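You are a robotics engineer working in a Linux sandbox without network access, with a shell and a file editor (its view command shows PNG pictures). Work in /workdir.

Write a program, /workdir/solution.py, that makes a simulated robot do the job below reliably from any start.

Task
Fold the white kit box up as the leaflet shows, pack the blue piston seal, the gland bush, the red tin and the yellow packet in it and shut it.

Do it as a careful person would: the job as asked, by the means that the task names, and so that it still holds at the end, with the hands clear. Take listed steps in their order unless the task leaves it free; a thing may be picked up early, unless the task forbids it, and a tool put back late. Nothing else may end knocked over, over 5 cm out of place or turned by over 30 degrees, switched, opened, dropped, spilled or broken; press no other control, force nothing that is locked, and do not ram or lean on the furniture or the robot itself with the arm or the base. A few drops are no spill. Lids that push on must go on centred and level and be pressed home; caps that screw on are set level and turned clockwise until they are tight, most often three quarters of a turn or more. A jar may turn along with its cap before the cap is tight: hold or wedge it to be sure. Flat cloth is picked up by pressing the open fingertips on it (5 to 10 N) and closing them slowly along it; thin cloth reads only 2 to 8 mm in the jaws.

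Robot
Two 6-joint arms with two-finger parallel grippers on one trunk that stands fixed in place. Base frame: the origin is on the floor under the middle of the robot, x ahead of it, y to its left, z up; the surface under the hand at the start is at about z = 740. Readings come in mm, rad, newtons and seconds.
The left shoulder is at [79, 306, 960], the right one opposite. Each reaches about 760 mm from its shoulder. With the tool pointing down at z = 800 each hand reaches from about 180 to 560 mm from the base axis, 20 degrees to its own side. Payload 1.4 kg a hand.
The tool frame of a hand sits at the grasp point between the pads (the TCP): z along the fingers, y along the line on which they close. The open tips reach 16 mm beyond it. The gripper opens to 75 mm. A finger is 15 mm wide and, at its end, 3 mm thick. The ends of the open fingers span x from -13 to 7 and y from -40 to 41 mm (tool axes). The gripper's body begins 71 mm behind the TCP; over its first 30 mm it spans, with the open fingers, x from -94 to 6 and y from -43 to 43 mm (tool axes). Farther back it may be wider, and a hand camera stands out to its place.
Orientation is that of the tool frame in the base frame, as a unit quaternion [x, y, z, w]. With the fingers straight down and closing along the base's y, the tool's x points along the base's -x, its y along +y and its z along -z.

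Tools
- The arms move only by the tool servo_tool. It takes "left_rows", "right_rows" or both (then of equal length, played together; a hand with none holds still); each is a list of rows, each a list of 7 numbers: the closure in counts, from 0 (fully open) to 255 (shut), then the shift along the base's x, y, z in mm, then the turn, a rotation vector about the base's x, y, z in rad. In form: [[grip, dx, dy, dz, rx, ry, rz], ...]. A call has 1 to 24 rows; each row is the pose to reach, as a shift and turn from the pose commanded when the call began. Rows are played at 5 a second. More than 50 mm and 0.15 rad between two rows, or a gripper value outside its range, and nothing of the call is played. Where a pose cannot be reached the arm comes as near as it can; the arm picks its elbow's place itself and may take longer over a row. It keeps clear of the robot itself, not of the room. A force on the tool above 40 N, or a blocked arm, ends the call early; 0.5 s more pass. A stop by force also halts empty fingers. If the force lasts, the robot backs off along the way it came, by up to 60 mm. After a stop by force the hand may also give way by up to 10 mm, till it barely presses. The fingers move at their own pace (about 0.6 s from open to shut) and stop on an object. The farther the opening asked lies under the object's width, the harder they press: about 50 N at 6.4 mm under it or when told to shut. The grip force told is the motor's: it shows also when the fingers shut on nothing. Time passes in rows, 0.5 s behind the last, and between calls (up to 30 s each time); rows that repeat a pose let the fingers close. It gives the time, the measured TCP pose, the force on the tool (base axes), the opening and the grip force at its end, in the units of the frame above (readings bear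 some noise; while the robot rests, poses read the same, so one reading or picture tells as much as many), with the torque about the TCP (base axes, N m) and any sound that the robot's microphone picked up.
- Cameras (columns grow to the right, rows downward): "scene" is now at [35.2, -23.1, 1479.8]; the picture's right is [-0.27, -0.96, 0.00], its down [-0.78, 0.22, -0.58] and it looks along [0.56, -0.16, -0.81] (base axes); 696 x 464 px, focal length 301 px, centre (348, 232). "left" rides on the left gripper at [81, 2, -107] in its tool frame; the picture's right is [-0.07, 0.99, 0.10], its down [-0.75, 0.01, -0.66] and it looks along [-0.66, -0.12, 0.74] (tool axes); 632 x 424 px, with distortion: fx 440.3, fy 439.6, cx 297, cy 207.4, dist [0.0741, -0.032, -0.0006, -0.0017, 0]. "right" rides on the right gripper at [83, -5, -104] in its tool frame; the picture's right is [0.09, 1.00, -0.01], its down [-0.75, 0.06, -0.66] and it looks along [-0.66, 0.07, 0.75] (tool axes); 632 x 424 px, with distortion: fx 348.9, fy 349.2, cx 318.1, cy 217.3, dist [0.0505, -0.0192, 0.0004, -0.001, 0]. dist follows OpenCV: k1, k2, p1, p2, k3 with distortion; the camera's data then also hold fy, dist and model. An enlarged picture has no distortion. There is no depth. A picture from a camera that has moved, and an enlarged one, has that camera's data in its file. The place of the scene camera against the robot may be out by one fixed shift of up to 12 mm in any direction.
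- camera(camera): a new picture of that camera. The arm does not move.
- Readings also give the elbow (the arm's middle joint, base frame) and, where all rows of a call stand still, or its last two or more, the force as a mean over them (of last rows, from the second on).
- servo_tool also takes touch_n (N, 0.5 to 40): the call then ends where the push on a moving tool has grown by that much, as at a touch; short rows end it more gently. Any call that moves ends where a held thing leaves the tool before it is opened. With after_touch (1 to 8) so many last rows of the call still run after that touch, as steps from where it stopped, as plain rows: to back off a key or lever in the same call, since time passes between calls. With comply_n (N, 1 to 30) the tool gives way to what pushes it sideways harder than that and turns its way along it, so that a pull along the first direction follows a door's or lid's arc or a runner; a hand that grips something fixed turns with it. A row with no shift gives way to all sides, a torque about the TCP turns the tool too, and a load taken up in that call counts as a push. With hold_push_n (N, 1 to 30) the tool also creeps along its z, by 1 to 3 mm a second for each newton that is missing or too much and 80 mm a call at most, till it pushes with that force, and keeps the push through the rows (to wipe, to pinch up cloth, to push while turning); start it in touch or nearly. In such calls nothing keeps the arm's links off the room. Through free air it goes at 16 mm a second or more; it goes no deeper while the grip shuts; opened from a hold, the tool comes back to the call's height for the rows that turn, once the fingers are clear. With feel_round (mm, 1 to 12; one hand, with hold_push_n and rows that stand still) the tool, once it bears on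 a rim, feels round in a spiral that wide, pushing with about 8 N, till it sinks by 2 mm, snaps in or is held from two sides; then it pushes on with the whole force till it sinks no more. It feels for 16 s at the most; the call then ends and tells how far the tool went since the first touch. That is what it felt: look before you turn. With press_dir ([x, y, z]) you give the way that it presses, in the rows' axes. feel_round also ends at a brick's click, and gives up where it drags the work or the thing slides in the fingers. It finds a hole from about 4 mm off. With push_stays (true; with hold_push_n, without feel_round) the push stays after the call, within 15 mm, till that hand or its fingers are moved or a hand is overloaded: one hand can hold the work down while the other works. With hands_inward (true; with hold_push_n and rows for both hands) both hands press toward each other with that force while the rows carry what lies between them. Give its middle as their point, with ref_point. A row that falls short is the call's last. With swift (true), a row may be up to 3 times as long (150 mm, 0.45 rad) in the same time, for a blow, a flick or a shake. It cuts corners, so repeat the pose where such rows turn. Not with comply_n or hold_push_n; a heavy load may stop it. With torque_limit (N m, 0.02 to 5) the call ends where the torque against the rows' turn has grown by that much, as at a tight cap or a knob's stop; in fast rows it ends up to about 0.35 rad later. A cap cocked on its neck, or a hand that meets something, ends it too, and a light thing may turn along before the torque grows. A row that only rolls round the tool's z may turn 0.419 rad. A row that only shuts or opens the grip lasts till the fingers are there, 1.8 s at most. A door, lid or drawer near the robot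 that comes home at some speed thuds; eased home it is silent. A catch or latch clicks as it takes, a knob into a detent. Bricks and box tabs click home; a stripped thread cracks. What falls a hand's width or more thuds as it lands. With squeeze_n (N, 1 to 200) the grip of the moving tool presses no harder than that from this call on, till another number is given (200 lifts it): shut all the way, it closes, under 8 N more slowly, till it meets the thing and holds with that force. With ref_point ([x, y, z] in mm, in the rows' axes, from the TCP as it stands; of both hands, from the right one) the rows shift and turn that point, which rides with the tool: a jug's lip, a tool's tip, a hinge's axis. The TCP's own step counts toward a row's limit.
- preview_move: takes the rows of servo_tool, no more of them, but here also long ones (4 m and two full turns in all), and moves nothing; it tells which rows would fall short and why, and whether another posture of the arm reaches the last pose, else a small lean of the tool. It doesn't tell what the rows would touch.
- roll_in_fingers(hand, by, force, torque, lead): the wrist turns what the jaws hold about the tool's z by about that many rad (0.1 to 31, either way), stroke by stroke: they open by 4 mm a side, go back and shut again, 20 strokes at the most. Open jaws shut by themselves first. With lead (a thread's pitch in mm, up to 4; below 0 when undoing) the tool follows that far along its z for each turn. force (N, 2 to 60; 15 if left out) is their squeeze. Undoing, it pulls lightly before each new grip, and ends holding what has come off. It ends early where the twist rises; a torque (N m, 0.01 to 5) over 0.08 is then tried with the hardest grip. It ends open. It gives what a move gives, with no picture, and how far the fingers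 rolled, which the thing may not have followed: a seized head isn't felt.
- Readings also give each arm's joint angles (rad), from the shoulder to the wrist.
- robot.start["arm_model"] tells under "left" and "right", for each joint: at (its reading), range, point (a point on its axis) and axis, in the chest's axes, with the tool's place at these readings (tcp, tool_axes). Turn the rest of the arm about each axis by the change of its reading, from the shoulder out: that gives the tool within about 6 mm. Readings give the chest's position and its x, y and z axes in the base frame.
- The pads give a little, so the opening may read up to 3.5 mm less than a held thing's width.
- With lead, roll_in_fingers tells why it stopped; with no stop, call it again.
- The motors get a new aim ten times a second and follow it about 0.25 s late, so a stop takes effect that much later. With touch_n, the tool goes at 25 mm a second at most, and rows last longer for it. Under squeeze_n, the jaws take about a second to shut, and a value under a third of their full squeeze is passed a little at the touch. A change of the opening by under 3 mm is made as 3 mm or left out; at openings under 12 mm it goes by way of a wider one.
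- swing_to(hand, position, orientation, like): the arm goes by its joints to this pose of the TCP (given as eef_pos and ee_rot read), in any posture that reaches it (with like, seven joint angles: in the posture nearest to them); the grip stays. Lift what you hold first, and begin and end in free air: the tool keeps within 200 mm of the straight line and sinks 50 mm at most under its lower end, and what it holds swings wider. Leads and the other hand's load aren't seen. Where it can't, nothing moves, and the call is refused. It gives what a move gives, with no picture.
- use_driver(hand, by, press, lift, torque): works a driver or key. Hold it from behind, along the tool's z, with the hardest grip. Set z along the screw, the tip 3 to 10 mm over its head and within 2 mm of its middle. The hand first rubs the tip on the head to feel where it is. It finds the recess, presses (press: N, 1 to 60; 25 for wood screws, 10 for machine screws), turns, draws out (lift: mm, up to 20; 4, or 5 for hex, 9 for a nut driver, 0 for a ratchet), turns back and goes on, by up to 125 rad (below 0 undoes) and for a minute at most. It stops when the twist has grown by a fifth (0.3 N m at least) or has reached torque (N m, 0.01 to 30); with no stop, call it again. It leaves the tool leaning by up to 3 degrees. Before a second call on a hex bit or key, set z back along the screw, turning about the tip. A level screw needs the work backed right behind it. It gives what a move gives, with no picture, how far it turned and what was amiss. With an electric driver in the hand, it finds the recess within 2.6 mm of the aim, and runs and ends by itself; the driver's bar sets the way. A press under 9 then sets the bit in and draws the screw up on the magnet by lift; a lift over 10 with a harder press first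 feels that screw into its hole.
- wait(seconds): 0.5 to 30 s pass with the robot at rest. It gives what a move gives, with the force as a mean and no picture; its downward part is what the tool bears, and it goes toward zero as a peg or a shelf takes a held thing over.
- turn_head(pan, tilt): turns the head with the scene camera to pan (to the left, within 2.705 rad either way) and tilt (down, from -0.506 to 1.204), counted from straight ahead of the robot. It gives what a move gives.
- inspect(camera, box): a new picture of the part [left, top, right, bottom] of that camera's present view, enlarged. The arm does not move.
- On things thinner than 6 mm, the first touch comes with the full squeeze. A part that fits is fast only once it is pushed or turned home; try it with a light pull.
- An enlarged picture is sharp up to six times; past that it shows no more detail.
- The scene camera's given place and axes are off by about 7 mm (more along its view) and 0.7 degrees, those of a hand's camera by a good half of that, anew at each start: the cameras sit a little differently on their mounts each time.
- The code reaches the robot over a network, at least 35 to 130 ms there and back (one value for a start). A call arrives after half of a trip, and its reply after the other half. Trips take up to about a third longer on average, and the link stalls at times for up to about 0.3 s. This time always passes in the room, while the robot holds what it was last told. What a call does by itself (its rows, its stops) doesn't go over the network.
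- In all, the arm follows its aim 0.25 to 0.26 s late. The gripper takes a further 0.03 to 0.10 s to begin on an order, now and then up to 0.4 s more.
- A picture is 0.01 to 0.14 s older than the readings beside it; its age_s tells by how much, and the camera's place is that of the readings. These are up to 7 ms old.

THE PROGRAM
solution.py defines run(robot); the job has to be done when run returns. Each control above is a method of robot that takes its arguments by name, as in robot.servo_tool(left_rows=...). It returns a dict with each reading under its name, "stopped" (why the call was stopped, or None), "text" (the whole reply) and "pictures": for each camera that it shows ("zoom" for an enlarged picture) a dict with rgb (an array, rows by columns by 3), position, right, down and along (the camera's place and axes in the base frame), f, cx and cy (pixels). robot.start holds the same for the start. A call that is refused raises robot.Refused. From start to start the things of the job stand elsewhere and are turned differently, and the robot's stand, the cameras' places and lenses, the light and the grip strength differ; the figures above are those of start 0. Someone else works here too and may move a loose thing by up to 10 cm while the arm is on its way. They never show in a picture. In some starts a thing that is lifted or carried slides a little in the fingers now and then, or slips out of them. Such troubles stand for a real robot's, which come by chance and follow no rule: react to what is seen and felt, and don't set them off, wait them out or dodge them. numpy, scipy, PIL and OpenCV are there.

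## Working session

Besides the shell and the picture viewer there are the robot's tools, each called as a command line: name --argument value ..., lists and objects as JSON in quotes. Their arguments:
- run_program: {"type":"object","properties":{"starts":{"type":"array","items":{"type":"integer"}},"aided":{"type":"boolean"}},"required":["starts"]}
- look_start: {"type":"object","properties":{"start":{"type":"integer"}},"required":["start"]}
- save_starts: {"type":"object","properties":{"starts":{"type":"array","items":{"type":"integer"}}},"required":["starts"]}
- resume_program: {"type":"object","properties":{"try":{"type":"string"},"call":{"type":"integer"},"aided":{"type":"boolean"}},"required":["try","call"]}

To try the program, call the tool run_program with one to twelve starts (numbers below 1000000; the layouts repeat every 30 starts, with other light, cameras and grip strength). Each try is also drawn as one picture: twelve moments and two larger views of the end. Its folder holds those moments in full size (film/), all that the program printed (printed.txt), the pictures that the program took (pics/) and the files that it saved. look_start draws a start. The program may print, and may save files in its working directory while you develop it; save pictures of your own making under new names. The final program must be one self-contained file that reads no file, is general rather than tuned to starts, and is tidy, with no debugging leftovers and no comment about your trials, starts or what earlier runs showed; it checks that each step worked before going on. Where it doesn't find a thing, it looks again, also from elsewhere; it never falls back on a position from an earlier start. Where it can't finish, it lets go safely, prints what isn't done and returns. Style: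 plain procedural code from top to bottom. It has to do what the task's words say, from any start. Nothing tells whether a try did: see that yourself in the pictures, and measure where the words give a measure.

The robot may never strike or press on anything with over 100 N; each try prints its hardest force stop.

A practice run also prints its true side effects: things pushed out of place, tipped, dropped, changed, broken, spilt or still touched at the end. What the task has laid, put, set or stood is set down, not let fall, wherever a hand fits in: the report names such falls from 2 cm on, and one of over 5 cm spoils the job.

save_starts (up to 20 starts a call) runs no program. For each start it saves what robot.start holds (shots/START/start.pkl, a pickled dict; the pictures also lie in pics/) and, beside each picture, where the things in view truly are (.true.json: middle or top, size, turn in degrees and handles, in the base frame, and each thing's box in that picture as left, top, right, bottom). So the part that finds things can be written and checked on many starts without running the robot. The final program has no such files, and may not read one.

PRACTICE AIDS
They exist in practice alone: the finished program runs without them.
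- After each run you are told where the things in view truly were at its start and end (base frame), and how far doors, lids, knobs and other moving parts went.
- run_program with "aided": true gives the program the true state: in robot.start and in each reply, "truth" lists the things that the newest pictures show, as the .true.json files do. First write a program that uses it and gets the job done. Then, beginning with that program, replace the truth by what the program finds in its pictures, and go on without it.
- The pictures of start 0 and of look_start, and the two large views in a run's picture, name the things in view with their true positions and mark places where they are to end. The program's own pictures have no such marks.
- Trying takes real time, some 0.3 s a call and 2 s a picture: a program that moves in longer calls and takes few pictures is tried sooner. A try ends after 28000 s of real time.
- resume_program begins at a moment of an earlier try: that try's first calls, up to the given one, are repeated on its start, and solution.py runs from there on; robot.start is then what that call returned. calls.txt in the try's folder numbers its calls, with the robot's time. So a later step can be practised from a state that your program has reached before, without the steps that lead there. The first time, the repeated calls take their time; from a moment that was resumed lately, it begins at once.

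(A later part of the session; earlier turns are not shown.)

```bash
cd /workdir && cat dev/parts/p1.py
```

```text
"""Fold the flat kit box, pack the four parts in it and shut it.

Lengths are in mm, forces in N and fold angles in degrees. A hand is named by
its side s: -1 is left, +1 is right. The box frame has its origin under the
middle of the floor panel, x to the right, y toward the lid and z up.
"""
import re
from types import SimpleNamespace

import cv2
import numpy as np
from scipy.ndimage import binary_fill_holes, distance_transform_edt, label, map_coordinates
from scipy.optimize import linear_sum_assignment
from scipy.spatial.transform import Rotation

S = SimpleNamespace()  # all that is known about the robot and the work
HAND = {-1: "left", 1: "right"}
Z = np.array([0, 0, 1.0])
rad, deg, norm = np.radians, np.degrees, np.linalg.norm


class Stuck(Exception):
    """A step could not be done."""


# ---------------------------------------------------------------- geometry


def sn(a):
    return np.sin(rad(a))


def cs(a):
    return np.cos(rad(a))


def wrap(a):
    return (a + 180) % 360 - 180


def unit(v):
    v = np.asarray(v, float)
    return v / (norm(v, axis=-1, keepdims=True) + 1e-12)


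def bearing_of(v):
    return deg(np.arctan2(v[1], v[0]))


def rot(v):
    """The rotation matrix of a rotation vector (rad)."""
    return cv2.Rodrigues(np.array(v, float))[0]


def rotvec(R):
    return Rotation.from_matrix(R).as_rotvec()


def spin(a):
    return rot([0, 0, rad(a)])


def axes(z, x):
    """Tool axes with z as given and x as near to the given way as can be."""
    z = unit(z)
    x = unit(np.array(x, float) - z * (z @ x))
    return np.c_[x, np.cross(z, x), z]


def about(point, turn):
    """The 4 x 4 motion that turns about a point (rotation vector in degrees)."""
    M = np.eye(4)
    M[:3, :3] = rot(rad(turn))
    M[:3, 3] = point - M[:3, :3] @ point
    return M


def apply(M, p):
    return np.asarray(p, float) @ M[:3, :3].T + M[:3, 3]


# ---------------------------------------------------------------- the box

CARD = 1.4  # half the card's thickness


def mirrored(half):
    return half + [(-x, y) for x, y in half[::-1]]


def make_panels():
    """name: (parent, point on the crease, crease axis, outline when flat)"""
    panels = {
        "floor": (None, None, None, mirrored([(86.5, -74), (86.5, 74)])),
        "front": ("floor", (0, -74), (-1, 0), mirrored([(87.4, -119), (87.4, -79), (86, -74)])),
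        "top": ("front", (0, -119), (-1, 0), mirrored([(83.1, -125.9), (83.1, -119)])),
        "inner": ("top", (0, -125.9), (-1, 0), mirrored(
            [(29.7, -167.5), (32, -170.5), (62.6, -170.5), (64.6, -167.5), (80.3, -167.5), (83.1, -125.9)])),
        "back": ("floor", (0, 74), (1, 0), mirrored([(86, 74), (86, 119.1)])),
        "lid": ("back", (0, 119.1), (1, 0), mirrored([(82.1, 119.1), (82.1, 256.4), (76.8, 257.6)])),
        "flap": ("lid", (0, 257.6), (1, 0), mirrored([(76.8, 257.6), (65.2, 293.1)])),
    }
    for s in (-1, 1):
        for name, parent, point, axis, outline in [
            ("side", "floor", (s * 86.5, 0), (0, -s), [(86.5, -70.8), (130.6, -70.8), (130.6, 70.8), (86.5, 70.8)]),
            ("front ear", ("side", s), (0, -70.8), (-1, 0),
             [(89.2, -70.8), (89.2, -128.3), (118.8, -128.3), (128.7, -108.3), (128.7, -70.8)]),
            ("back ear", ("side", s), (0, 70.8), (1, 0),
             [(128.7, 70.8), (128.7, 103), (118.8, 123), (89.2, 123), (89.2, 70.8)]),
            ("wing", "lid", (s * 82.1, 0), (0, -s),
             [(82.1, 125), (88.9, 126.8), (97.6, 132.6), (108.6, 146.8), (118.3, 165.5), (118.3, 235.7),
              (82.1, 249.6)]),
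        ]:
            panels[name, s] = (parent, point, axis, [(s * x, y) for x, y in outline][::s])
    return panels


PANELS = make_panels()
NAMES = list(PANELS)

# What is estimated from the pictures lies in one vector, S.x: the box's x, y and
# yaw, the table's height, how far the tray is rocked back, the fold angles, the
# error of the scene camera and, for each arm, the errors of its joints (0:6),
# of its stand (6:11) and of its camera's mount (11:17), and its sag (17:20).
TABLE, ROCK = 3, 4
FOLD = {name: 4 + i for i, name in enumerate(NAMES)}
SCENE = slice(19, 25)
ARM = {-1: slice(25, 45), 1: slice(45, 65)}
SPREAD = np.r_[0, 0, 0, 10, np.zeros(15), [9] * 3, [.7] * 3,
               ([2.5] * 6 + [8, 8, 3, .3, .3] + [4] * 3 + [.5] * 3 + [1] * 3) * 2]


def box_frame(x):
    M = np.eye(4)
    M[:3, :3] = spin(x[2])
    M[:3, 3] = x[0], x[1], x[TABLE]
    return M


def panel_frames(x):
    """For each panel, the motion from the flat blank to where it is."""
    F = [box_frame(x) @ about([0, 74, CARD], [-x[ROCK], 0, 0])]
    for name in NAMES[1:]:
        parent, point, axis, _ = PANELS[name]
        F.append(F[NAMES.index(parent)] @ about([*point, CARD], np.array([*axis, 0]) * x[FOLD[name]]))
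    return np.array(F)


def angle(name):
    return S.x[FOLD[name]]


def at(*p):
    """A point of the box frame in the base frame."""
    return apply(box_frame(S.x), p)


def along(*v):
    """A direction of the box frame in the base frame."""
    return spin(S.x[2]) @ np.array(v, float)


def tool(z, x=(0, -1, 0)):
    """Tool axes given in the box frame."""
    return spin(S.x[2]) @ axes(z, x)


# ---------------------------------------------------------------- the arms

JOINTS = [0, 1, 3, 4, 5, 6]
TIP = np.array([0, 0, 16.0])  # the fingertips in the tool frame
STIFFNESS = np.array([80, 80, 80, 10, 10, 10]) * 1e3  # of the joints, N mm / rad
MARGINS = rad([[3, 3, 22, 3, 3, 3], [-3] * 6])  # kept from the joints' limits
LAG = np.array([4, 13, 11, 7, 7, 8]) * 1e-3  # by how much friction keeps a joint back, rad


def arm_model(start, s):
    m, chest = start["arm_model"][HAND[s]], np.array(start["chest position"])
    return dict(at=np.array(m["at"])[JOINTS], range=np.array(m["range"])[JOINTS].T,
                point=np.array(m["point"])[JOINTS] + chest, axis=unit(np.array(m["axis"])[JOINTS]),
                tcp=m["tcp"] + chest, R=Rotation.from_matrix(np.array(m["tool_axes"]).T).as_matrix())


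def forward(s, q):
    """The TCP, the tool's axes and each joint's point and axis at these joint angles."""
    m, R, t, points, lines = S.model[s], np.eye(3), np.zeros(3), [], []
    for point, axis, a in zip(m["point"], m["axis"], q - m["at"]):
        points.append(R @ point + t)
        lines.append(R @ axis)
        R = R @ rot(axis * a)
        t = points[-1] - R @ point
    return R @ m["tcp"] + t, R @ m["R"], np.array(points), np.array(lines)


def inverse(s, p, R, q, limits=(-9, 9)):
    """Joint angles near q that bring the fingertips exactly, and the tool's axes nearly, to a pose of the TCP."""
    for k in range(60):
        p0, R0, points, lines = forward(s, q)
        weight = 200 if k < 8 else 25
        e = np.r_[p - p0 + (R - R0) @ TIP, weight * rotvec(R @ R0.T)]
        J = np.c_[np.cross(lines, p0 + R0 @ TIP - points), weight * lines]
        for _ in range(2):
            step = np.linalg.solve(J @ J.T + 25 * np.eye(6), J @ e)
            J[(q <= limits[0]) & (step < 0) | (q >= limits[1]) & (step > 0)] = 0
        if abs(e).max() < .02 or k > 8 and abs(step).max() < 1e-4:
            break
        q = np.clip(q + step * min(1, .3 / (abs(step).max() + 1e-9)), *limits)
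    return q, norm(e[:3]), deg(norm(e[3:]) / weight)


def stand(s, x):
    """Where the arm's stand truly is, as a motion from where it is said to be."""
    c = x[ARM[s]]
    M = about(S.model[s]["point"][0], [c[9], c[10], 0])
    M[:3, 3] += c[6:9]
    return M


def joint_errors(s, q, x):
    c = x[ARM[s]]
    p, R, points, lines = forward(s, q)
    lever = (np.cross(p + R @ [-40, 0, -130] - points, -Z) * lines).sum(1) / 300
    return rad(c[:6] + lever * c[[17, 17, 18, 19, 19, 19]])


def true_pose(s, q, x=None):
    """The fingertips, the tool's axes and the joints as they truly lie at these joint readings."""
    x = S.x if x is None else x
    M = stand(s, x)
    p, R, points, _ = forward(s, q + joint_errors(s, q, x))
    return apply(M, p + R @ TIP), M[:3, :3] @ R, apply(M, points)


def true_inverse(s, tip, R, q):
    """The joint readings for a true pose, and by how many degrees the tool has to lean away from it."""
    M, limits = np.linalg.inv(stand(s, S.x)), S.model[s]["range"] + MARGINS
    for _ in range(2):
        errors = joint_errors(s, q, S.x)
        q, miss, lean = inverse(s, apply(M, tip - R @ TIP), M[:3, :3] @ R, q + errors, limits + errors)
        q = q - errors
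    return q, lean if miss < 4 else 180


def read_pose(s):
    return np.array(S.reply[HAND[s] + "_eef_pos"]), Rotation.from_quat(S.reply[HAND[s] + "_ee_rot"]).as_matrix()


def read_joints(s):
    return inverse(s, *read_pose(s), np.array(S.reply[HAND[s] + "_joint angles"])[JOINTS])[0]


def gap(s):
    return S.reply[HAND[s] + "_finger_gap"]


def tip_now(s):
    return true_pose(s, read_joints(s))[0]


def aim(s):
    return true_pose(s, S.arm[s]["q"])[:2]


def tip_jacobian(s, q):
    p, R, points, lines = forward(s, q)
    return np.cross(lines, p + R @ TIP - points)


def stiffness(s):
    J = tip_jacobian(s, S.arm[s]["q"])
    return np.linalg.inv(J.T @ (J / STIFFNESS[:, None]))


def push_now(s):
    """The force with which the fingertips press, from how far they trail their command."""
    return S.arm[s]["push"] + stiffness(s) @ (aim(s)[0] - tip_now(s))


def call(name, **arguments):
    reply = getattr(S.robot, name)(**arguments)
    if "left_eef_pos" in reply:
        S.reply = reply
        S.clicks += sum(line.count("click") for line in reply["text"].split("\n") if "heard" in line)
    return reply


def plan(paths, speed, ramp):
    """Each arm's state at every row along paths of (tip, tool axes[, opening[, push]])."""
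    here = {s: (*aim(s), S.arm[s]["gap"], S.arm[s]["push"]) for s in paths}
    state, rows = S.arm, []
    for k in range(max(map(len, paths.values()))):
        there, n = {}, 1
        for s, path in paths.items():
            tip, R, opening, push = (*path[min(k, len(path) - 1)], None, None)[:4]
            a = here[s]
            b = there[s] = tip, R, a[2] if opening is None else opening, 0 * Z if push is None else push
            n = max(n, norm(b[0] - a[0]) / speed, norm(rotvec(R @ a[1].T)) / .13, norm(b[3] - a[3]) / ramp)
        for u in np.linspace(0, 1, int(np.ceil(n - .01)) + 1)[1:]:
            state = dict(state)
            for s, old in state.items():
                q, opening, push = old["q"], old["gap"], old["push"]
                if s in paths:
                    a, b = here[s], there[s]
                    tip, opening, push = (a[j] + (b[j] - a[j]) * u for j in (0, 2, 3))
                    q, lean = true_inverse(s, tip, rot(u * rotvec(b[1] @ a[1].T)) @ a[1], q)
                    if lean > 30:
                        raise Stuck(f"the {HAND[s]} hand cannot reach {tip.round()}")
                lag = np.clip(old["lag"] + 2 * (q - old["q"]), -LAG, LAG)
                low, high = S.model[s]["range"]
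                command = np.clip(q + lag + tip_jacobian(s, q) @ push / STIFFNESS, low + .04, high - .04)
                state[s] = dict(q=q, lag=lag, gap=opening, push=push, command=forward(s, command)[:2])
            rows.append(state)
        here = there
    return rows


def make_rows(states, hands):
    """The arguments of one call that plays the first states, and for each row the number of its state."""
    rows, index = {s: [] for s in hands}, []
    last = {s: S.arm[s]["command"] for s in hands}
    for j, state in enumerate(states):
        step = {s: (state[s]["command"][0] - last[s][0], rotvec(state[s]["command"][1] @ last[s][1].T)) for s in hands}
        n = int(max(max(norm(d) / 48, norm(w) / .135) for d, w in step.values())) + 1
        if index and (len(index) + n > 24 or max(norm(r[-1][4:]) for r in rows.values()) > 1.4):
            break
        for s in hands:
            p, R = S.arm[s]["command"]
            for u in np.linspace(0, 1, n + 1)[1:]:
                rows[s].append([round(255 * (1 - state[s]["gap"] / 75))] + np.r_[
                    last[s][0] + u * step[s][0] - p, rotvec(rot(u * step[s][1]) @ last[s][1] @ R.T)].tolist())
            last[s] = state[s]["command"]
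        index += [j] * n
    return {HAND[s] + "_rows": r for s, r in rows.items()}, index


def move(paths, speed=40, ramp=3, **options):
    """Play the hands' paths together, leaving out a few rows if need be; speed is in mm a row, ramp in N a row."""
    states, hands, stops, left_out = plan(paths, speed, ramp), list(paths), 0, 0
    while states:
        rows, index = make_rows(states, hands)
        short = re.search(r"row (\d+): ([^;]*)", call("preview_move", **rows)["text"])
        if short:
            del states[index[int(short.group(1)) - 1]]
            left_out += 1
            if left_out > 5:
                raise Stuck(short.group(2))
            continue
        stopped = call("servo_tool", **rows, **options)["stopped"]
        row = re.search(r"row (\d+)", stopped or "")
        j = index[min(len(index), int(row.group(1))) - 1] if row else index[-1]
        S.arm, states = {s: dict(a) for s, a in states[j].items()}, states[j + 1:]
        if stopped:
            hands, stops = list(HAND), stops + 1
            for s in HAND:
                S.arm[s]["command"] = read_pose(s)
            if "left the tool" not in stopped or stops > 3:
                for s in HAND:
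                    S.arm[s].update(q=read_joints(s), push=0 * Z)
                raise Stuck(stopped)


def go(s, *path, **options):
    move({s: path}, **options)


def rise(s, height=75, opening=None):
    """Waypoints that take the push off and lift the hand."""
    tip, R = aim(s)
    return [(tip, R, opening), (np.r_[tip[:2], max(tip[2], S.x[TABLE] + height)], R)]
```

```bash
cd /workdir && cat dev/parts/p5.py
```

```text
# ---------------------------------------------------------------- folding the tray

FRONT = ("front", "top", "inner")  # the panels of the double front wall


def hold(s, x, y, force, out=31, ahead=12, turn=25):
    """Pin the card to the table with shut fingertips."""
    R = tool([-s * sn(out), sn(ahead), -cs(out)], [s * sn(turn), -cs(turn), 0])
    go(s, *rise(s), *[(at(x, y, z), R, 0) for z in (75, 20, 10, 4)], (at(x, y, 4), R, 0, -force * Z), ramp=5)


def park(*hands):
    move({s: rise(s) + [(at(s * 190, -20, 100), tool(-Z, [s * .6, -1, 0]), 75)] for s in hands}, ramp=5)


def pin(s, x, y, force, **lean):
    """Hold the floor down, and see that the box has not been moved meanwhile."""
    for _ in range(3):
        if S.arm[s]["push"].any() and norm(aim(s)[0] - at(x, y, 4)) < 8:
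            return
        if -s * (aim(-s)[0] - at(0, 0, 0)) @ along(1, 0, 0) < 100:
            park(-s)
        hold(s, x, y, force, **lean)
        look()


def lift_edge(s, crease, out, length, camera, down, upward, top):
    """Break a crease: slide a fingertip along the table hard against the panel's cut edge, and wipe it upward."""
    out, crease = along(*out), at(*crease)
    R = axes(-out * sn(15) - Z * cs(15), along(*camera))
    origin = crease - 10 * R[:, 1] * np.sign(R[:, 1] @ out)
    edge = origin + out * length
    path = rise(s) + [(edge + 12 * out + 75 * Z, R, 20)] if norm((aim(s)[0] - edge)[:2]) > 40 else []
    go(s, *path, *[(edge + 11 * out + z * Z, R, 20) for z in (20, 12, 6)], (edge + 9 * out, R))
    path = [(edge + d * out, R, 20, -f * out - down * Z) for d, f in [(9, 0), (5, 0), (0, 6), (0, 10), (0, 13), (0, 16), (0, 16)]]
    for a, inward, share in [(0, 16, .5), (4, 16, 1), (12, 16, 1), (20, 16, .9), (top - 5, 14, .75), (top, 13, .65)]:
        Q = rot(np.cross(out, Z) * rad(a))
        path.append((origin + Q @ out * length, R, 20, Q @ (upward * share * Z - inward * out)))
    tip, Q, push = *aim(-s), S.arm[-s]["push"]
    move({s: path, -s: [(tip, Q, None, push - p[3] * [.4, .4, 0]) for p in path]}, ramp=7.5)
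    move({s: [(path[-1][0] + 8 * out, R), (edge + 20 * out + (length * sn(top) + 8) * Z, R)],
          -s: [(tip, Q, None, push)]}, ramp=6)


def crank(s, crease, y, radius, fold, R, force):
    """Push a raised panel round its crease as far as it goes and press it flat, so that it springs back upright."""
    def arc(a, f, way):
        push = f * along(-s * sn(way), 0, cs(way))
        return at(s * (crease + radius * cs(a) + 5 * sn(a)), y, 1 + radius * sn(a) - 5 * cs(a)) + .3 * push, R, 0, push

    needed = 2
    for _ in range(16):
        go(s, arc(fold + 18, needed, fold + 12), speed=6, ramp=4)
        push = push_now(s)
        x, _, z = (tip_now(s) - .3 * push - at(s * crease, y, 1)) @ spin(S.x[2])
        fold = deg(np.arctan2(z, s * x) + 5 / np.hypot(x, z)) % 360
        needed = np.clip(push @ along(-s * sn(fold), 0, cs(fold)), 0, 16)
        if fold > 150:
            break
    go(s, arc(fold + 10, needed + 3, fold + 15), *[arc(170, force, 180)] * 2, ramp=5)
    go(s, arc(fold, 0, 0), (arc(fold, 0, 0)[0] + along(s * 30, 0, 50), R), speed=15, ramp=8)


def lift_side(s, effort):
    pin(-s, -s * 15, 0, 28)
    lift_edge(s, (s * 86.5, 0, 0), (s, 0, 0), 44.5, (0, -1, 0), 7.5 + effort, 12 + effort, 38)


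def fold_side(s):
    pin(-s, -s * 15, 0, 28)
    R = tool([-s * sn(28), 0, -cs(28)])
    go(s, *[(at(s * x, 0, z), R, 0) for x, z in [(145, 30), (145, 12), (140, 4), (125, 4), (119, 11)]])
    crank(s, 86.5, 0, 34, 30, R, 25)
    park(s)


def fold_ear(s, end):
    """Sweep an ear in round its upright crease; end is -1 at the front and +1 at the back."""
    path, radius = [], 43 + end
    for a in np.linspace(-68, 172, 16):
        lean = np.interp(a, [40, 130], [.36, 0])
        R = tool([-s * lean, sn(20), -cs(20)]) if end > 0 else \
            tool([-s * lean, 0, -1], [s * sn(np.interp(a, [-45, 40], [50, 35])), cs(35), 0])
        path.append((at(s * (90 - radius * sn(a)), end * (71 + radius * cs(a)), 14), R, 0,
                     (a > 0) * 1.5 * along(-s * cs(a), -end * sn(a), 0)))
    go(s, *rise(s), (path[0][0] + 60 * Z, path[0][1], 0))
    go(s, *path, speed=20)
    go(s, (path[-2][0], R), (path[-3][0] + 60 * Z, R), speed=20)


def fold_ears(s):
    """Fold in the ears of a side that still stand out, and push the side upright again."""
    pin(-s, -s * 33, -15, 16, turn=0)
    for end, name in [(-1, "front ear"), (1, "back ear")]:
        if angle((name, s)) < 74:
            fold_ear(s, end)
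    R = tool([-s * sn(25), 0, -cs(25)])
    go(s, *rise(s), *[(at(s * x, 0, z), R, 0, along(-s * f, 0, 0)) for x, z, f in [
        (135, 75, 0), (135, 22, 0), (110, 25, 0), (90, 28, 2), (90, 28, 2), (110, 35, 0), (135, 75, 0)]], speed=25)


def lift_front(s, effort):
    pin(-s, -s * 4, 28, 25, ahead=3)
    lift_edge(s, (s * 44, -74, 0), (0, -1, 0), 96, (s, 0, 0), 7.5 + effort, 7 + effort, 30)


def raise_front(s):
    """Scoop up the inner wall, grip it and carry it up, which sets the front wall's crease."""
    def pose(front, lean):
        return (at(s * 25, -74 - 45 * cs(front) - 18 * sn(lean), 45 * sn(front) + 18 * cs(lean)),
                tool([-s * .4, sn(lean), -cs(lean)], [s, 0, 0]))

    pin(-s, -s * 4, 28, 25, ahead=3)
    tip, R = pose(0, 20)
    go(s, (at(s * 25, -152, 70), R, 60), (at(s * 25, -152, 17), R), (at(s * 25, -140, 17), R, 45),
       (tip, R, 20), (tip, R, 8), speed=20)
    go(s, *[(tip, R, 0)] * 2)
    go(s, *[(*pose(front, lean), 0, 5 * along(0, sn(front), cs(front)))
            for front, lean in [(20, 20), (40, 17), (60, 10), (88, 0), (88, 0)]], speed=6)
    tip = pose(60, 0)[0]
    go(s, pose(88, 0), (tip, pose(0, 10)[1], 30), (tip + 50 * Z, R), speed=15)


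def roll_front(s):
    """Roll the inner wall over the ears with one finger and take the double wall loosely between the jaws."""
    def on_inner(folds, off):
        a = np.cumsum(folds)
        return -74 - cs(a) @ [45, 6.9, 33] - off * sn(a[2]), sn(a) @ [45, 6.9, 33] - off * cs(a[2])

    def pose(yz, opening, lean):
        R = tool([-s * .35, sn(lean), -cs(lean)], [s, 0, 0])
        return at(s * 45, *yz) + s * R[:, 1] * opening / 2, R, opening

    pin(-s, -s * 4, 28, 25, ahead=3)
    start = _, top, inner = [angle(name) for name in FRONT]
    go(s, *rise(s, 110), pose((on_inner(start, 22)[0], 110), 0, 20),
       *[pose(on_inner(start, off), 0, 20) for off in (22, 15, 8)], speed=20)
    extra = 0 * Z
    for folds, off, opening, lean, push in [
            ((62, top + 3, inner), 6, 0, 20, (.7, 0)), ((76, top + 5, inner), 6, 0, 20, (.7, 0)),
            ((84, top + 10, inner + 3), 5, 0, 20, (1, -1)), ((90, top + 20, inner + 5), 4, 15, 18, (1, -2)),
            ((90, 70, 7), 3, 50, 14, (1, -3)), ((90, 88, 10), 2, 55, 10, (0, -5)), ((90, 100, 15), 2, 55, 8, (-1, -6)),
            ((90, 103, 28), 1, 45, 6, (-2, -7)), ((90, 100, 43), 0, 30, 4, (0, -7))]:
        tip, R, _ = pose(on_inner(folds, off), opening, lean)
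        push = along(0, *push) + extra
        go(s, (tip + .4 * push, R, opening, push), speed=8)
        extra = extra + .5 * stiffness(s) @ along(*(aim(s)[0] - tip_now(s)) @ spin(S.x[2]) * [0, 1, 1])
        extra *= 3 / max(3, norm(extra))
    for opening in (22, 16, 11, 6):
        width = max(opening, 9.7)
        go(s, *[(*pose((width - 75.4, 11), width, 2)[:2], opening, -4 * Z)] * 2)


def latch_front(s):
    """Press on the wall's top with the other hand and pinch its foot till the tabs click."""
    R, (tip, Q), before = tool([s * sn(22), sn(5), -cs(22)], [-s * sn(5), -cs(5), 0]), aim(s), S.clicks
    go(-s, *rise(-s), (at(-s * 60, -69, 70), R), (at(-s * 60, -69, 52), R), (at(-s * 60, -69, 47), R, 0, -24 * Z),
       speed=20, ramp=6)
    for squeeze, down in [(9, 10), (13, 14), (18, 20)]:
        if S.clicks < before + 2:
            go(s, *[(tip, Q, 0, -down * Z)] * 6, squeeze_n=squeeze)
    go(s, *[(tip, Q, 0, -6 * Z)] * 4, squeeze_n=5)
    go(s, *[(tip, Q, 40)] * 2, squeeze_n=200)
    park(-s)
    return S.clicks - before
```

```bash
cd /workdir && cat dev/parts/p6.py dev/parts/p7.py dev/parts/p8.py dev/parts/p9.py
```

```text
# ---------------------------------------------------------------- folding the lid


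def lid_frame(back, lid=0, wing=0, flap=0, s=1, tipped=0):
    """The motion, in the box frame, of the lid, a wing or the flap; the box may be tipped up on its front edge."""
    return about([0, -75, 0], [tipped, 0, 0]) @ about([0, 74, CARD], [back, 0, 0]) \
        @ about([0, 119.1, CARD], [lid, 0, 0]) @ about([s * 82.1, 0, CARD], [0, -s * wing, 0]) \
        @ about([0, 257.6, CARD], [flap, 0, 0])


def from_side(s, M, x, y, slant, opening, off=0, push=0, dip=0):
    """A waypoint with the jaws round a panel (moved by M) from its side."""
    R = M[:3, :3] @ rot(rad([0, -s * dip, 0])) @ axes([-s * cs(slant), -sn(slant), 0], [0, -1, 0])
    return at(*apply(M, [s * x, y, CARD + off])), spin(S.x[2]) @ R, opening, push * along(*M[:3, 2])


def tip_box(s):
    """Take the box by its front wall, tip it up on that edge and draw it back till the lid is in reach."""
    def pose(tipped, up=0):
        M = about([0, -75, 0], [tipped, 0, 0])
        return at(*apply(M, [s * 45, -70.5, 18])) + up * Z, spin(S.x[2]) @ M[:3, :3] @ axes([-s * .35, 0, -1], [s, 0, 0])

    go(s, (*pose(0, 55), 30), pose(0), speed=20)
    go(s, *[(*pose(0), 0)] * 6, squeeze_n=20)
    lifted = pose(15, 6)
    S.x[:3] = S.lid_place
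    go(s, lifted, pose(15, 6), pose(15), (*pose(15), 0, -3 * Z), speed=20)


def raise_lid(s):
    """Get a finger under the tipped box's wing, then lift the lid while the other hand pins the floor."""
    path = [from_side(s, lid_frame(-3, tipped=15), x, 195, -10, 50, 5, dip=20) for x in (150, 125, 92)]
    go(s, *rise(s, 110), (path[0][0] + 60 * Z, *path[0][1:]), *path, speed=25)
    go(s, from_side(s, lid_frame(0, tipped=15), 92, 195, -10, 20, 8, dip=15))
    tip, R = aim(-s)
    go(-s, *[(tip, R, 35)] * 3, (tip + 70 * Z, R), squeeze_n=200)
    hold(-s, -s * 32, -15, 20, 30, 13, 70)
    go(s, *[from_side(s, lid_frame(back), 92, 195, slant, 20, 8, push, dip) for back, slant, push, dip in [
        (32, 10, 2.5, 16), (50, 20, 2.5, 10), (70, 25, 2, 4), (92, 28, 1.5, 0), (92, 28, 1.5, 0)]], speed=12)


def twist_wings(s):
    """Grip both wings and bend them up against each other."""
    def pose(k, back, wing, opening=0, x=100):
        return from_side(k, lid_frame(back, wing=wing, s=k), x, 195, 20, opening)

    go(s, from_side(s, lid_frame(62), 100, 195, 20, 20, 5), *[pose(s, 62, 0)] * 3, speed=15)
    path = [from_side(-s, lid_frame(62), x, 195, slant, 50, dip=dip) for x, slant, dip in [(160, 10, 22), (125, 14, 16), (100, 20, 0)]]
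    go(-s, *rise(-s, 80), (at(-s * 170, 40, 130), path[0][1], 50), *path, *[pose(-s, 62, 0)] * 3, speed=25)
    move({k: [pose(k, 62 - wing / 8, wing) for wing in (15, 30, 45, 55)] for k in HAND})
    for bent in (s, -s):
        for steps in (np.linspace(0, 1, 6), np.linspace(1, 0, 6)):
            move({k: [pose(k, 55, 55 + u * (69 if k == bent else -24)) for u in steps] for k in HAND})
    move({k: [pose(k, 52, 58), *[pose(k, 52, 58, 25)] * 2, pose(k, 52, 58, 25, 150)] for k in HAND})


def twist_flap(s):
    pin(-s, -s * 32, -15, 20, out=30, ahead=13, turn=70)
    path = [from_side(s, lid_frame(angle("back")), x, 278, 0, 60, dip=25) for x in (140, 100, 45)]
    go(s, (at(s * 160, 100, 190), path[0][1], 60), *path, speed=25)
    go(s, *[from_side(s, lid_frame(back), x, 278, slant, 24, 8, push, dip) for back, x, slant, push, dip in [
        (60, 45, 10, .5, 18), (75, 42, 25, .8, 8), (88, 40, 40, .8, 0), (90, 38, 48, .8, 0)]], speed=15)
    go(s, *[from_side(s, lid_frame(90), 38, 277, 48, 0)] * 3)
    go(s, *[from_side(s, lid_frame(90 - 42 * u, flap=125 * u), 38, 277, 48, 0) for u in np.linspace(0, 1, 9)])
    go(s, *[from_side(s, lid_frame(50, flap=flap), 38, y, 48, opening) for flap, y, opening in [
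        (100, 277, 0), (75, 277, 0), (75, 277, 25), (75, 277, 25), (75, 325, 25)]])
    go(s, (aim(s)[0] + along(s * 120, -30, 0), aim(s)[1]), (at(s * 200, 60, 170), tool([-s * .5, 0, -1])))


def on_lid(s, back, off=2):
    return at(*apply(lid_frame(back), [s * 20, 180, CARD + off])), tool([-s * sn(28), sn(16), -cs(28)]), 0


def lay_lid(s):
    """Press the lid down on the table; the tray rocks up behind it."""
    back = angle("back")
    go(s, *rise(s, 150), (at(s * 100, 60, 170), *on_lid(s, 0)[1:]), on_lid(s, back, 70), on_lid(s, back, 25),
       *[on_lid(s, b) for b in np.linspace(back + 3, 0, 5)], (*on_lid(s, 0), -15 * Z), speed=15, ramp=5)
    S.x[ROCK] = back


def let_lid_up(s):
    back = angle("back")
    go(s, *[on_lid(s, b) for b in np.linspace(0, back + 3, 5)], on_lid(s, back, 70),
       (at(s * 160, 100, 170), on_lid(s, 0)[1]), speed=15, ramp=5)


def fold_wing(s):
    R = tool([-s * sn(32), sn(20), -cs(32)])
    go(s, *rise(s, 150), (at(s * 160, 160, 150), R, 0), *[(at(s * x, 200, z), R) for x, z in [(145, 30), (140, 16), (125, 16), (108, 16)]])
    crank(s, 82.1, 200, 26, 42, R, 15)
    go(s, (at(s * 160, 160, 120), R), (at(s * 170, 90, 110), tool([-s * .2, 0, -1], [s * .5, -1, 0]), 75))


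def set_tray_down(s):
    def pose(rock, z=4):
        return at(*apply(about([0, 74, 0], [-rock, 0, 0]), [s * 20, 15, z])), R, 0

    R, rock = tool([-s * sn(20), 0, -cs(20)], [s * sn(30), -cs(30), 0]), S.x[ROCK]
    go(s, *rise(s, 150), (pose(rock)[0] + 110 * Z, R, 0), pose(rock, 20), speed=25)
    go(s, *[pose(a) for a in np.linspace(rock, 0, 5)], (*pose(0), -8 * Z), speed=6)


# ---------------------------------------------------------------- packing and shutting

# Where each part goes in the tray, and how the tool leans and is turned to get there.
SPOTS = {"yellow packet": (-37, 27, 15, 0), "blue piston seal": (35, 29, 15, 0),
         "gland bush": (-37, -30, 0, 22), "red tin": (36, -28, 0, 22)}


def carry_in(name):
    """Take a part from the table and set it down in its corner of the tray."""
    x, y, lean, turn = SPOTS[name]
    s = hand_for(name)
    stand_back(-s)
    look_closely(s, name)
    if approach(s, name, S.parts[name], [lean], long_side(name), 100) is None:
        set_aside(name, work_room(S.x))
        look_closely(s, name)
    R, Q = approach(s, name, S.parts[name], [lean], long_side(name)), upright(S.x[2] + 90 + s * turn, lean)
    if R is None:
        raise Stuck(f"the {name} is out of reach")
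    pick(s, name, R)
    go(s, *rise(s, 42), speed=20)
    travel(s, at(s * 185, -10, 48), Q, speed=30)
    check_grip(s, name)
    look()
    put(s, name, at(x, y, 11), upright(S.x[2] + 90 + s * turn, lean), 70)
    go(s, (at(s * 185, -10, 80), Q))


def shut_lid(s):
    """Swing the lid over with open jaws round its front corner, tuck the flap in and press it home."""
    def pose(back, lid, y, lean, opening, push=(0, 0), shift=(0, 0)):
        R = spin(S.x[2]) @ rot(rad([lean, 0, 0])) @ axes([-s * sn(36), 0, -cs(36)], [s, 0, 0])
        tip = apply(lid_frame(back, lid), [s * 20, y, 0]) + [0, *shift] - opening / 2 * np.array([0, cs(lean), sn(lean)])
        return at(*tip), R, opening, along(0, *push)

    back, R = angle("back"), tool([s * sn(40), 0, -cs(40)], [s, -.45, 0])
    go(-s, *rise(-s, 120), (at(-s * 150, -70, 120), R, 0), *[(at(-s * 70, -70, z), R) for z in (90, 58, 47)],
       (at(-s * 70, -70, 47), R, 0, -14 * Z), speed=25)
    go(s, *rise(s, 190), pose(back, 0, 258, 15, 65, shift=(15, 60)), pose(back, 0, 258, 10, 65, shift=(15, -20)), speed=25)
    for step in [(55, 0, 258, 5, 65, (-.5, 0), (0, -20)), (75, 0, 258, 0, 65, (-.7, 0), (0, -20)),
                 (90, 3, 236, 0, 65, (-1, 0)), (90, 20, 236, 0, 65, (-1.5, -1.5)), (90, 40, 236, 0, 65, (-.5, -1.5)),
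                 (90, 62, 236, 0, 65, (0, -1.3))]:
        go(s, pose(*step), speed=12)
    go(-s, aim(-s), (at(-s * 90, -70, 70), R), (at(-s * 170, -50, 110), R), speed=20, ramp=5)
    R = tool([s * sn(35), -.1, -cs(35)], [-s, 0, 0])
    stop = at(s * 20, 83, 32)
    go(-s, (at(-s * 160, 115, 110), R), (at(-s * 40, 115, 70), R), (at(s * 20, 110, 32), R), (stop, R), speed=25)
    for lid, y, lean, opening, push in [
            (62, 232, 0, 48, (0, -1.3)), (64, 220, 2, 48, (3, -1.3)), (66, 208, 4, 48, (8, -1.3)),
            (74, 208, 12, 48, (8, -2)), (81, 208, 19, 48, (8, -2.5)), (81, 212, 14, 48, (0, -2.5)), (83, 212, 0, 65, (0, -4))]:
        move({s: [pose(90, lid, y, lean, opening, push)], -s: [(stop, R, 0, along(0, -push[0], 0))]}, speed=6)
    for force in (8, 16):
        move({s: [pose(90, 90, 212, -3, 65, (0, -force))] * 2, -s: [(stop, R, 0, along(0, -force / 3, 0))]}, speed=6)
    go(-s, (at(s * 20, 110, 32), R), (at(-s * 160, 115, 150), R))
    go(s, *rise(s, 130))


# ---------------------------------------------------------------- the steps of the leaflet


def let_go():
    """Set down what is held, open the jaws and lift both hands."""
    for s in HAND:
        try:
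            tip, R = aim(s)
            if S.held.pop(s, None) and gap(s) > 20:
                tip = above(*tip[:2], 8)
                go(s, (tip, R), speed=12)
            go(s, *[(tip, R, min(75, gap(s) + 14))] * 3, (np.r_[tip[:2], max(tip[2], S.x[TABLE] + 90)], R),
               speed=15, ramp=6, squeeze_n=200)
            p, Q = S.arm[s]["command"]
            call("swing_to", hand=HAND[s], position=p.tolist(), orientation=Rotation.from_matrix(Q).as_quat().tolist())
        except (Stuck, S.robot.Refused) as trouble:
            print("while letting go:", trouble)


def attempt(action, *arguments):
    """Do an action and tell whether it ran to its end; if not, let go, so that it can be tried again."""
    try:
        action(*arguments)
        return True
    except (Stuck, S.robot.Refused) as trouble:
        print(f"{action.__name__}: {trouble}")
        let_go()
        return False


def make_room():
    """Set aside what is in the way and slide the blank to where both hands can work on it."""
    for _ in range(20):
        strokes = route(S.place)
        if not attempt(advance_blank, strokes):
            clear_view(-1, 1)
            see_blank()
            find_parts(PARTS)
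        elif not strokes:
            return
    raise Stuck("the blank does not slide to its place")


def put_side_up(s):
    side = "side", s
    for k in range(8):
        if angle(side) < 11:
            attempt(lift_side, s, k % 4)
            look((side, -2, 60), hands=[s])
        else:
            attempt(fold_side, s)
            look((side, 10, 130), (("front ear", s), -70, 30), (("back ear", s), -70, 30), hands=[s])
        if angle(side) > 74:
            return
    raise Stuck(f"the {HAND[s]} side does not stay up")


def turn_ears_in(s):
    ears = ("front ear", s), ("back ear", s)
    for _ in range(4):
        attempt(fold_ears, s)
        look((("side", s), 55, 115), *[(ear, 0, 150) for ear in ears], hands=[s])
        if min(map(angle, ears)) > 74:
            return
    raise Stuck(f"the {HAND[s]} ears do not stay in")


def put_front_up(s):
    for k in range(9):
        flat = sum(map(angle, FRONT)) < 14
        attempt(lift_front, s, k % 4) if flat else attempt(raise_front, s)
        go(s, *rise(s), (at(s * 135, -115, 75), tool(-Z, [s, -.2, 0]), 75))
        look(*[("top", -2, 60)] if flat else [("front", 0, 80), ("top", 0, 50)], hands=[s])
        if angle("front") > 28:
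            return
    raise Stuck("the front wall does not stay up")


def lock_front(s):
    for _ in range(1):
        if attempt(roll_front, s):
            attempt(latch_front, s)
        go(s, *rise(s, 80), (at(s * 110, -70, 80), aim(s)[1]), speed=20)
        look(("front", 60, 120), ("top", 50, 120), ("inner", 60, 120), hands=HAND)
        if sum(map(angle, FRONT)) > 255:
            S.x[[FOLD[name] for name in FRONT]] = 89.5, 83, 97
            S.x[[FOLD[name, k] for name in ("side", "front ear") for k in HAND]] = 89.5
            return
    raise Stuck("the front wall's tabs do not click home")


def put_lid_up(s):
    for _ in range(1):
        attempt(tip_box, -s) and attempt(raise_lid, s) and attempt(twist_wings, s)
        look(("back", 10, 60), (("wing", -1), 0, 100), (("wing", 1), 0, 100), hands=HAND)
        if min(angle(("wing", k)) for k in HAND) > 25:
            return
    raise Stuck("the lid does not come up")


def bend_flap(s):
    for _ in range(4):
        attempt(twist_flap, s)
        look(("back", 10, 60), ("flap", 0, 120), hands=[s])
        if angle("flap") > 50:
            return
    raise Stuck("the lid's flap does not stay bent")


def stand_wing_up(s):
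    for _ in range(5):
        park(s)
        if attempt(lay_lid, -s) and look(("back", angle("back") - 15, angle("back") + 10)):
            done = attempt(fold_wing, s)
            if look((("wing", s), 30, 115), hands=[s]) and done:
                attempt(let_lid_up, -s)
        if angle(("wing", s)) > 80:
            return
    raise Stuck(f"the lid's {HAND[s]} wing does not stay up")


def fold_box():
    for s in (-1, 1):
        put_side_up(s)
    for s in (1, -1):
        turn_ears_in(s)
    put_front_up(-1)
    lock_front(-1)
    put_lid_up(1)
    bend_flap(1)
    for s in (-1, 1):
        stand_wing_up(s)
    park(-1)
    set_tray_down(1)
    S.x[ROCK] = 0
    park(1)
    look(("back", 10, 60), hands=HAND)


def pack(name):
    for _ in range(5):
        if attempt(carry_in, name):
            return
        clear_view(-1, 1)
        look()
        find_parts([name])
    raise Stuck(f"the {name} cannot be brought into the box")


def shut_box(s):
    for _ in range(1):
        look(("back", 15, 60), hands=HAND)
        attempt(shut_lid, s)
        S.x[FOLD["flap"]] = 86
        move({k: rise(k, 130) + [(at(k * 150, -20, z), tool(-Z, [k, -1, 0]), 75) for z in (130, 50)] for k in HAND})
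        look(("back", 60, 100), ("lid", 30, 105), hands=HAND)
        if angle("back") + angle("lid") > 174:
            return
    raise Stuck("the lid does not stay shut")

# ---------------------------------------------------------------- the job


def begin(robot):
    S.robot, S.reply, S.clicks = robot, robot.start, 0
    S.model = {s: arm_model(robot.start, s) for s in HAND}
    S.x, S.cov = np.zeros(len(SPREAD)), np.diag(SPREAD ** 2)
    S.x[2], S.x[TABLE] = -90, 740
    S.arm, S.mount, S.parts, S.held = {}, {}, {}, {}
    for s in HAND:
        p, R = read_pose(s)
        picture = robot.start["pictures"][HAND[s]]
        S.arm[s] = dict(q=read_joints(s), lag=np.zeros(6), gap=75, push=0 * Z, command=(p, R))
        S.mount[s] = (picture["position"] - p) @ R, R.T @ picture_axes(picture)


def run(robot):
    begin(robot)
    left_to_do = ["fold the box", *[f"pack the {name}" for name in SPOTS], "shut the box"]
    try:
        survey()
        make_room()
        calibrate()
        fold_box()
        left_to_do.pop(0)
        for name in SPOTS:
            pack(name)
            left_to_do.pop(0)
        shut_box(-1)
        print("The box is folded, packed and shut.")
    except (Stuck, robot.Refused) as trouble:
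        print(f"Gave up because {trouble}. Not done: {', '.join(left_to_do)}.")
        let_go()
    attempt(clear_view, -1, 1)
```

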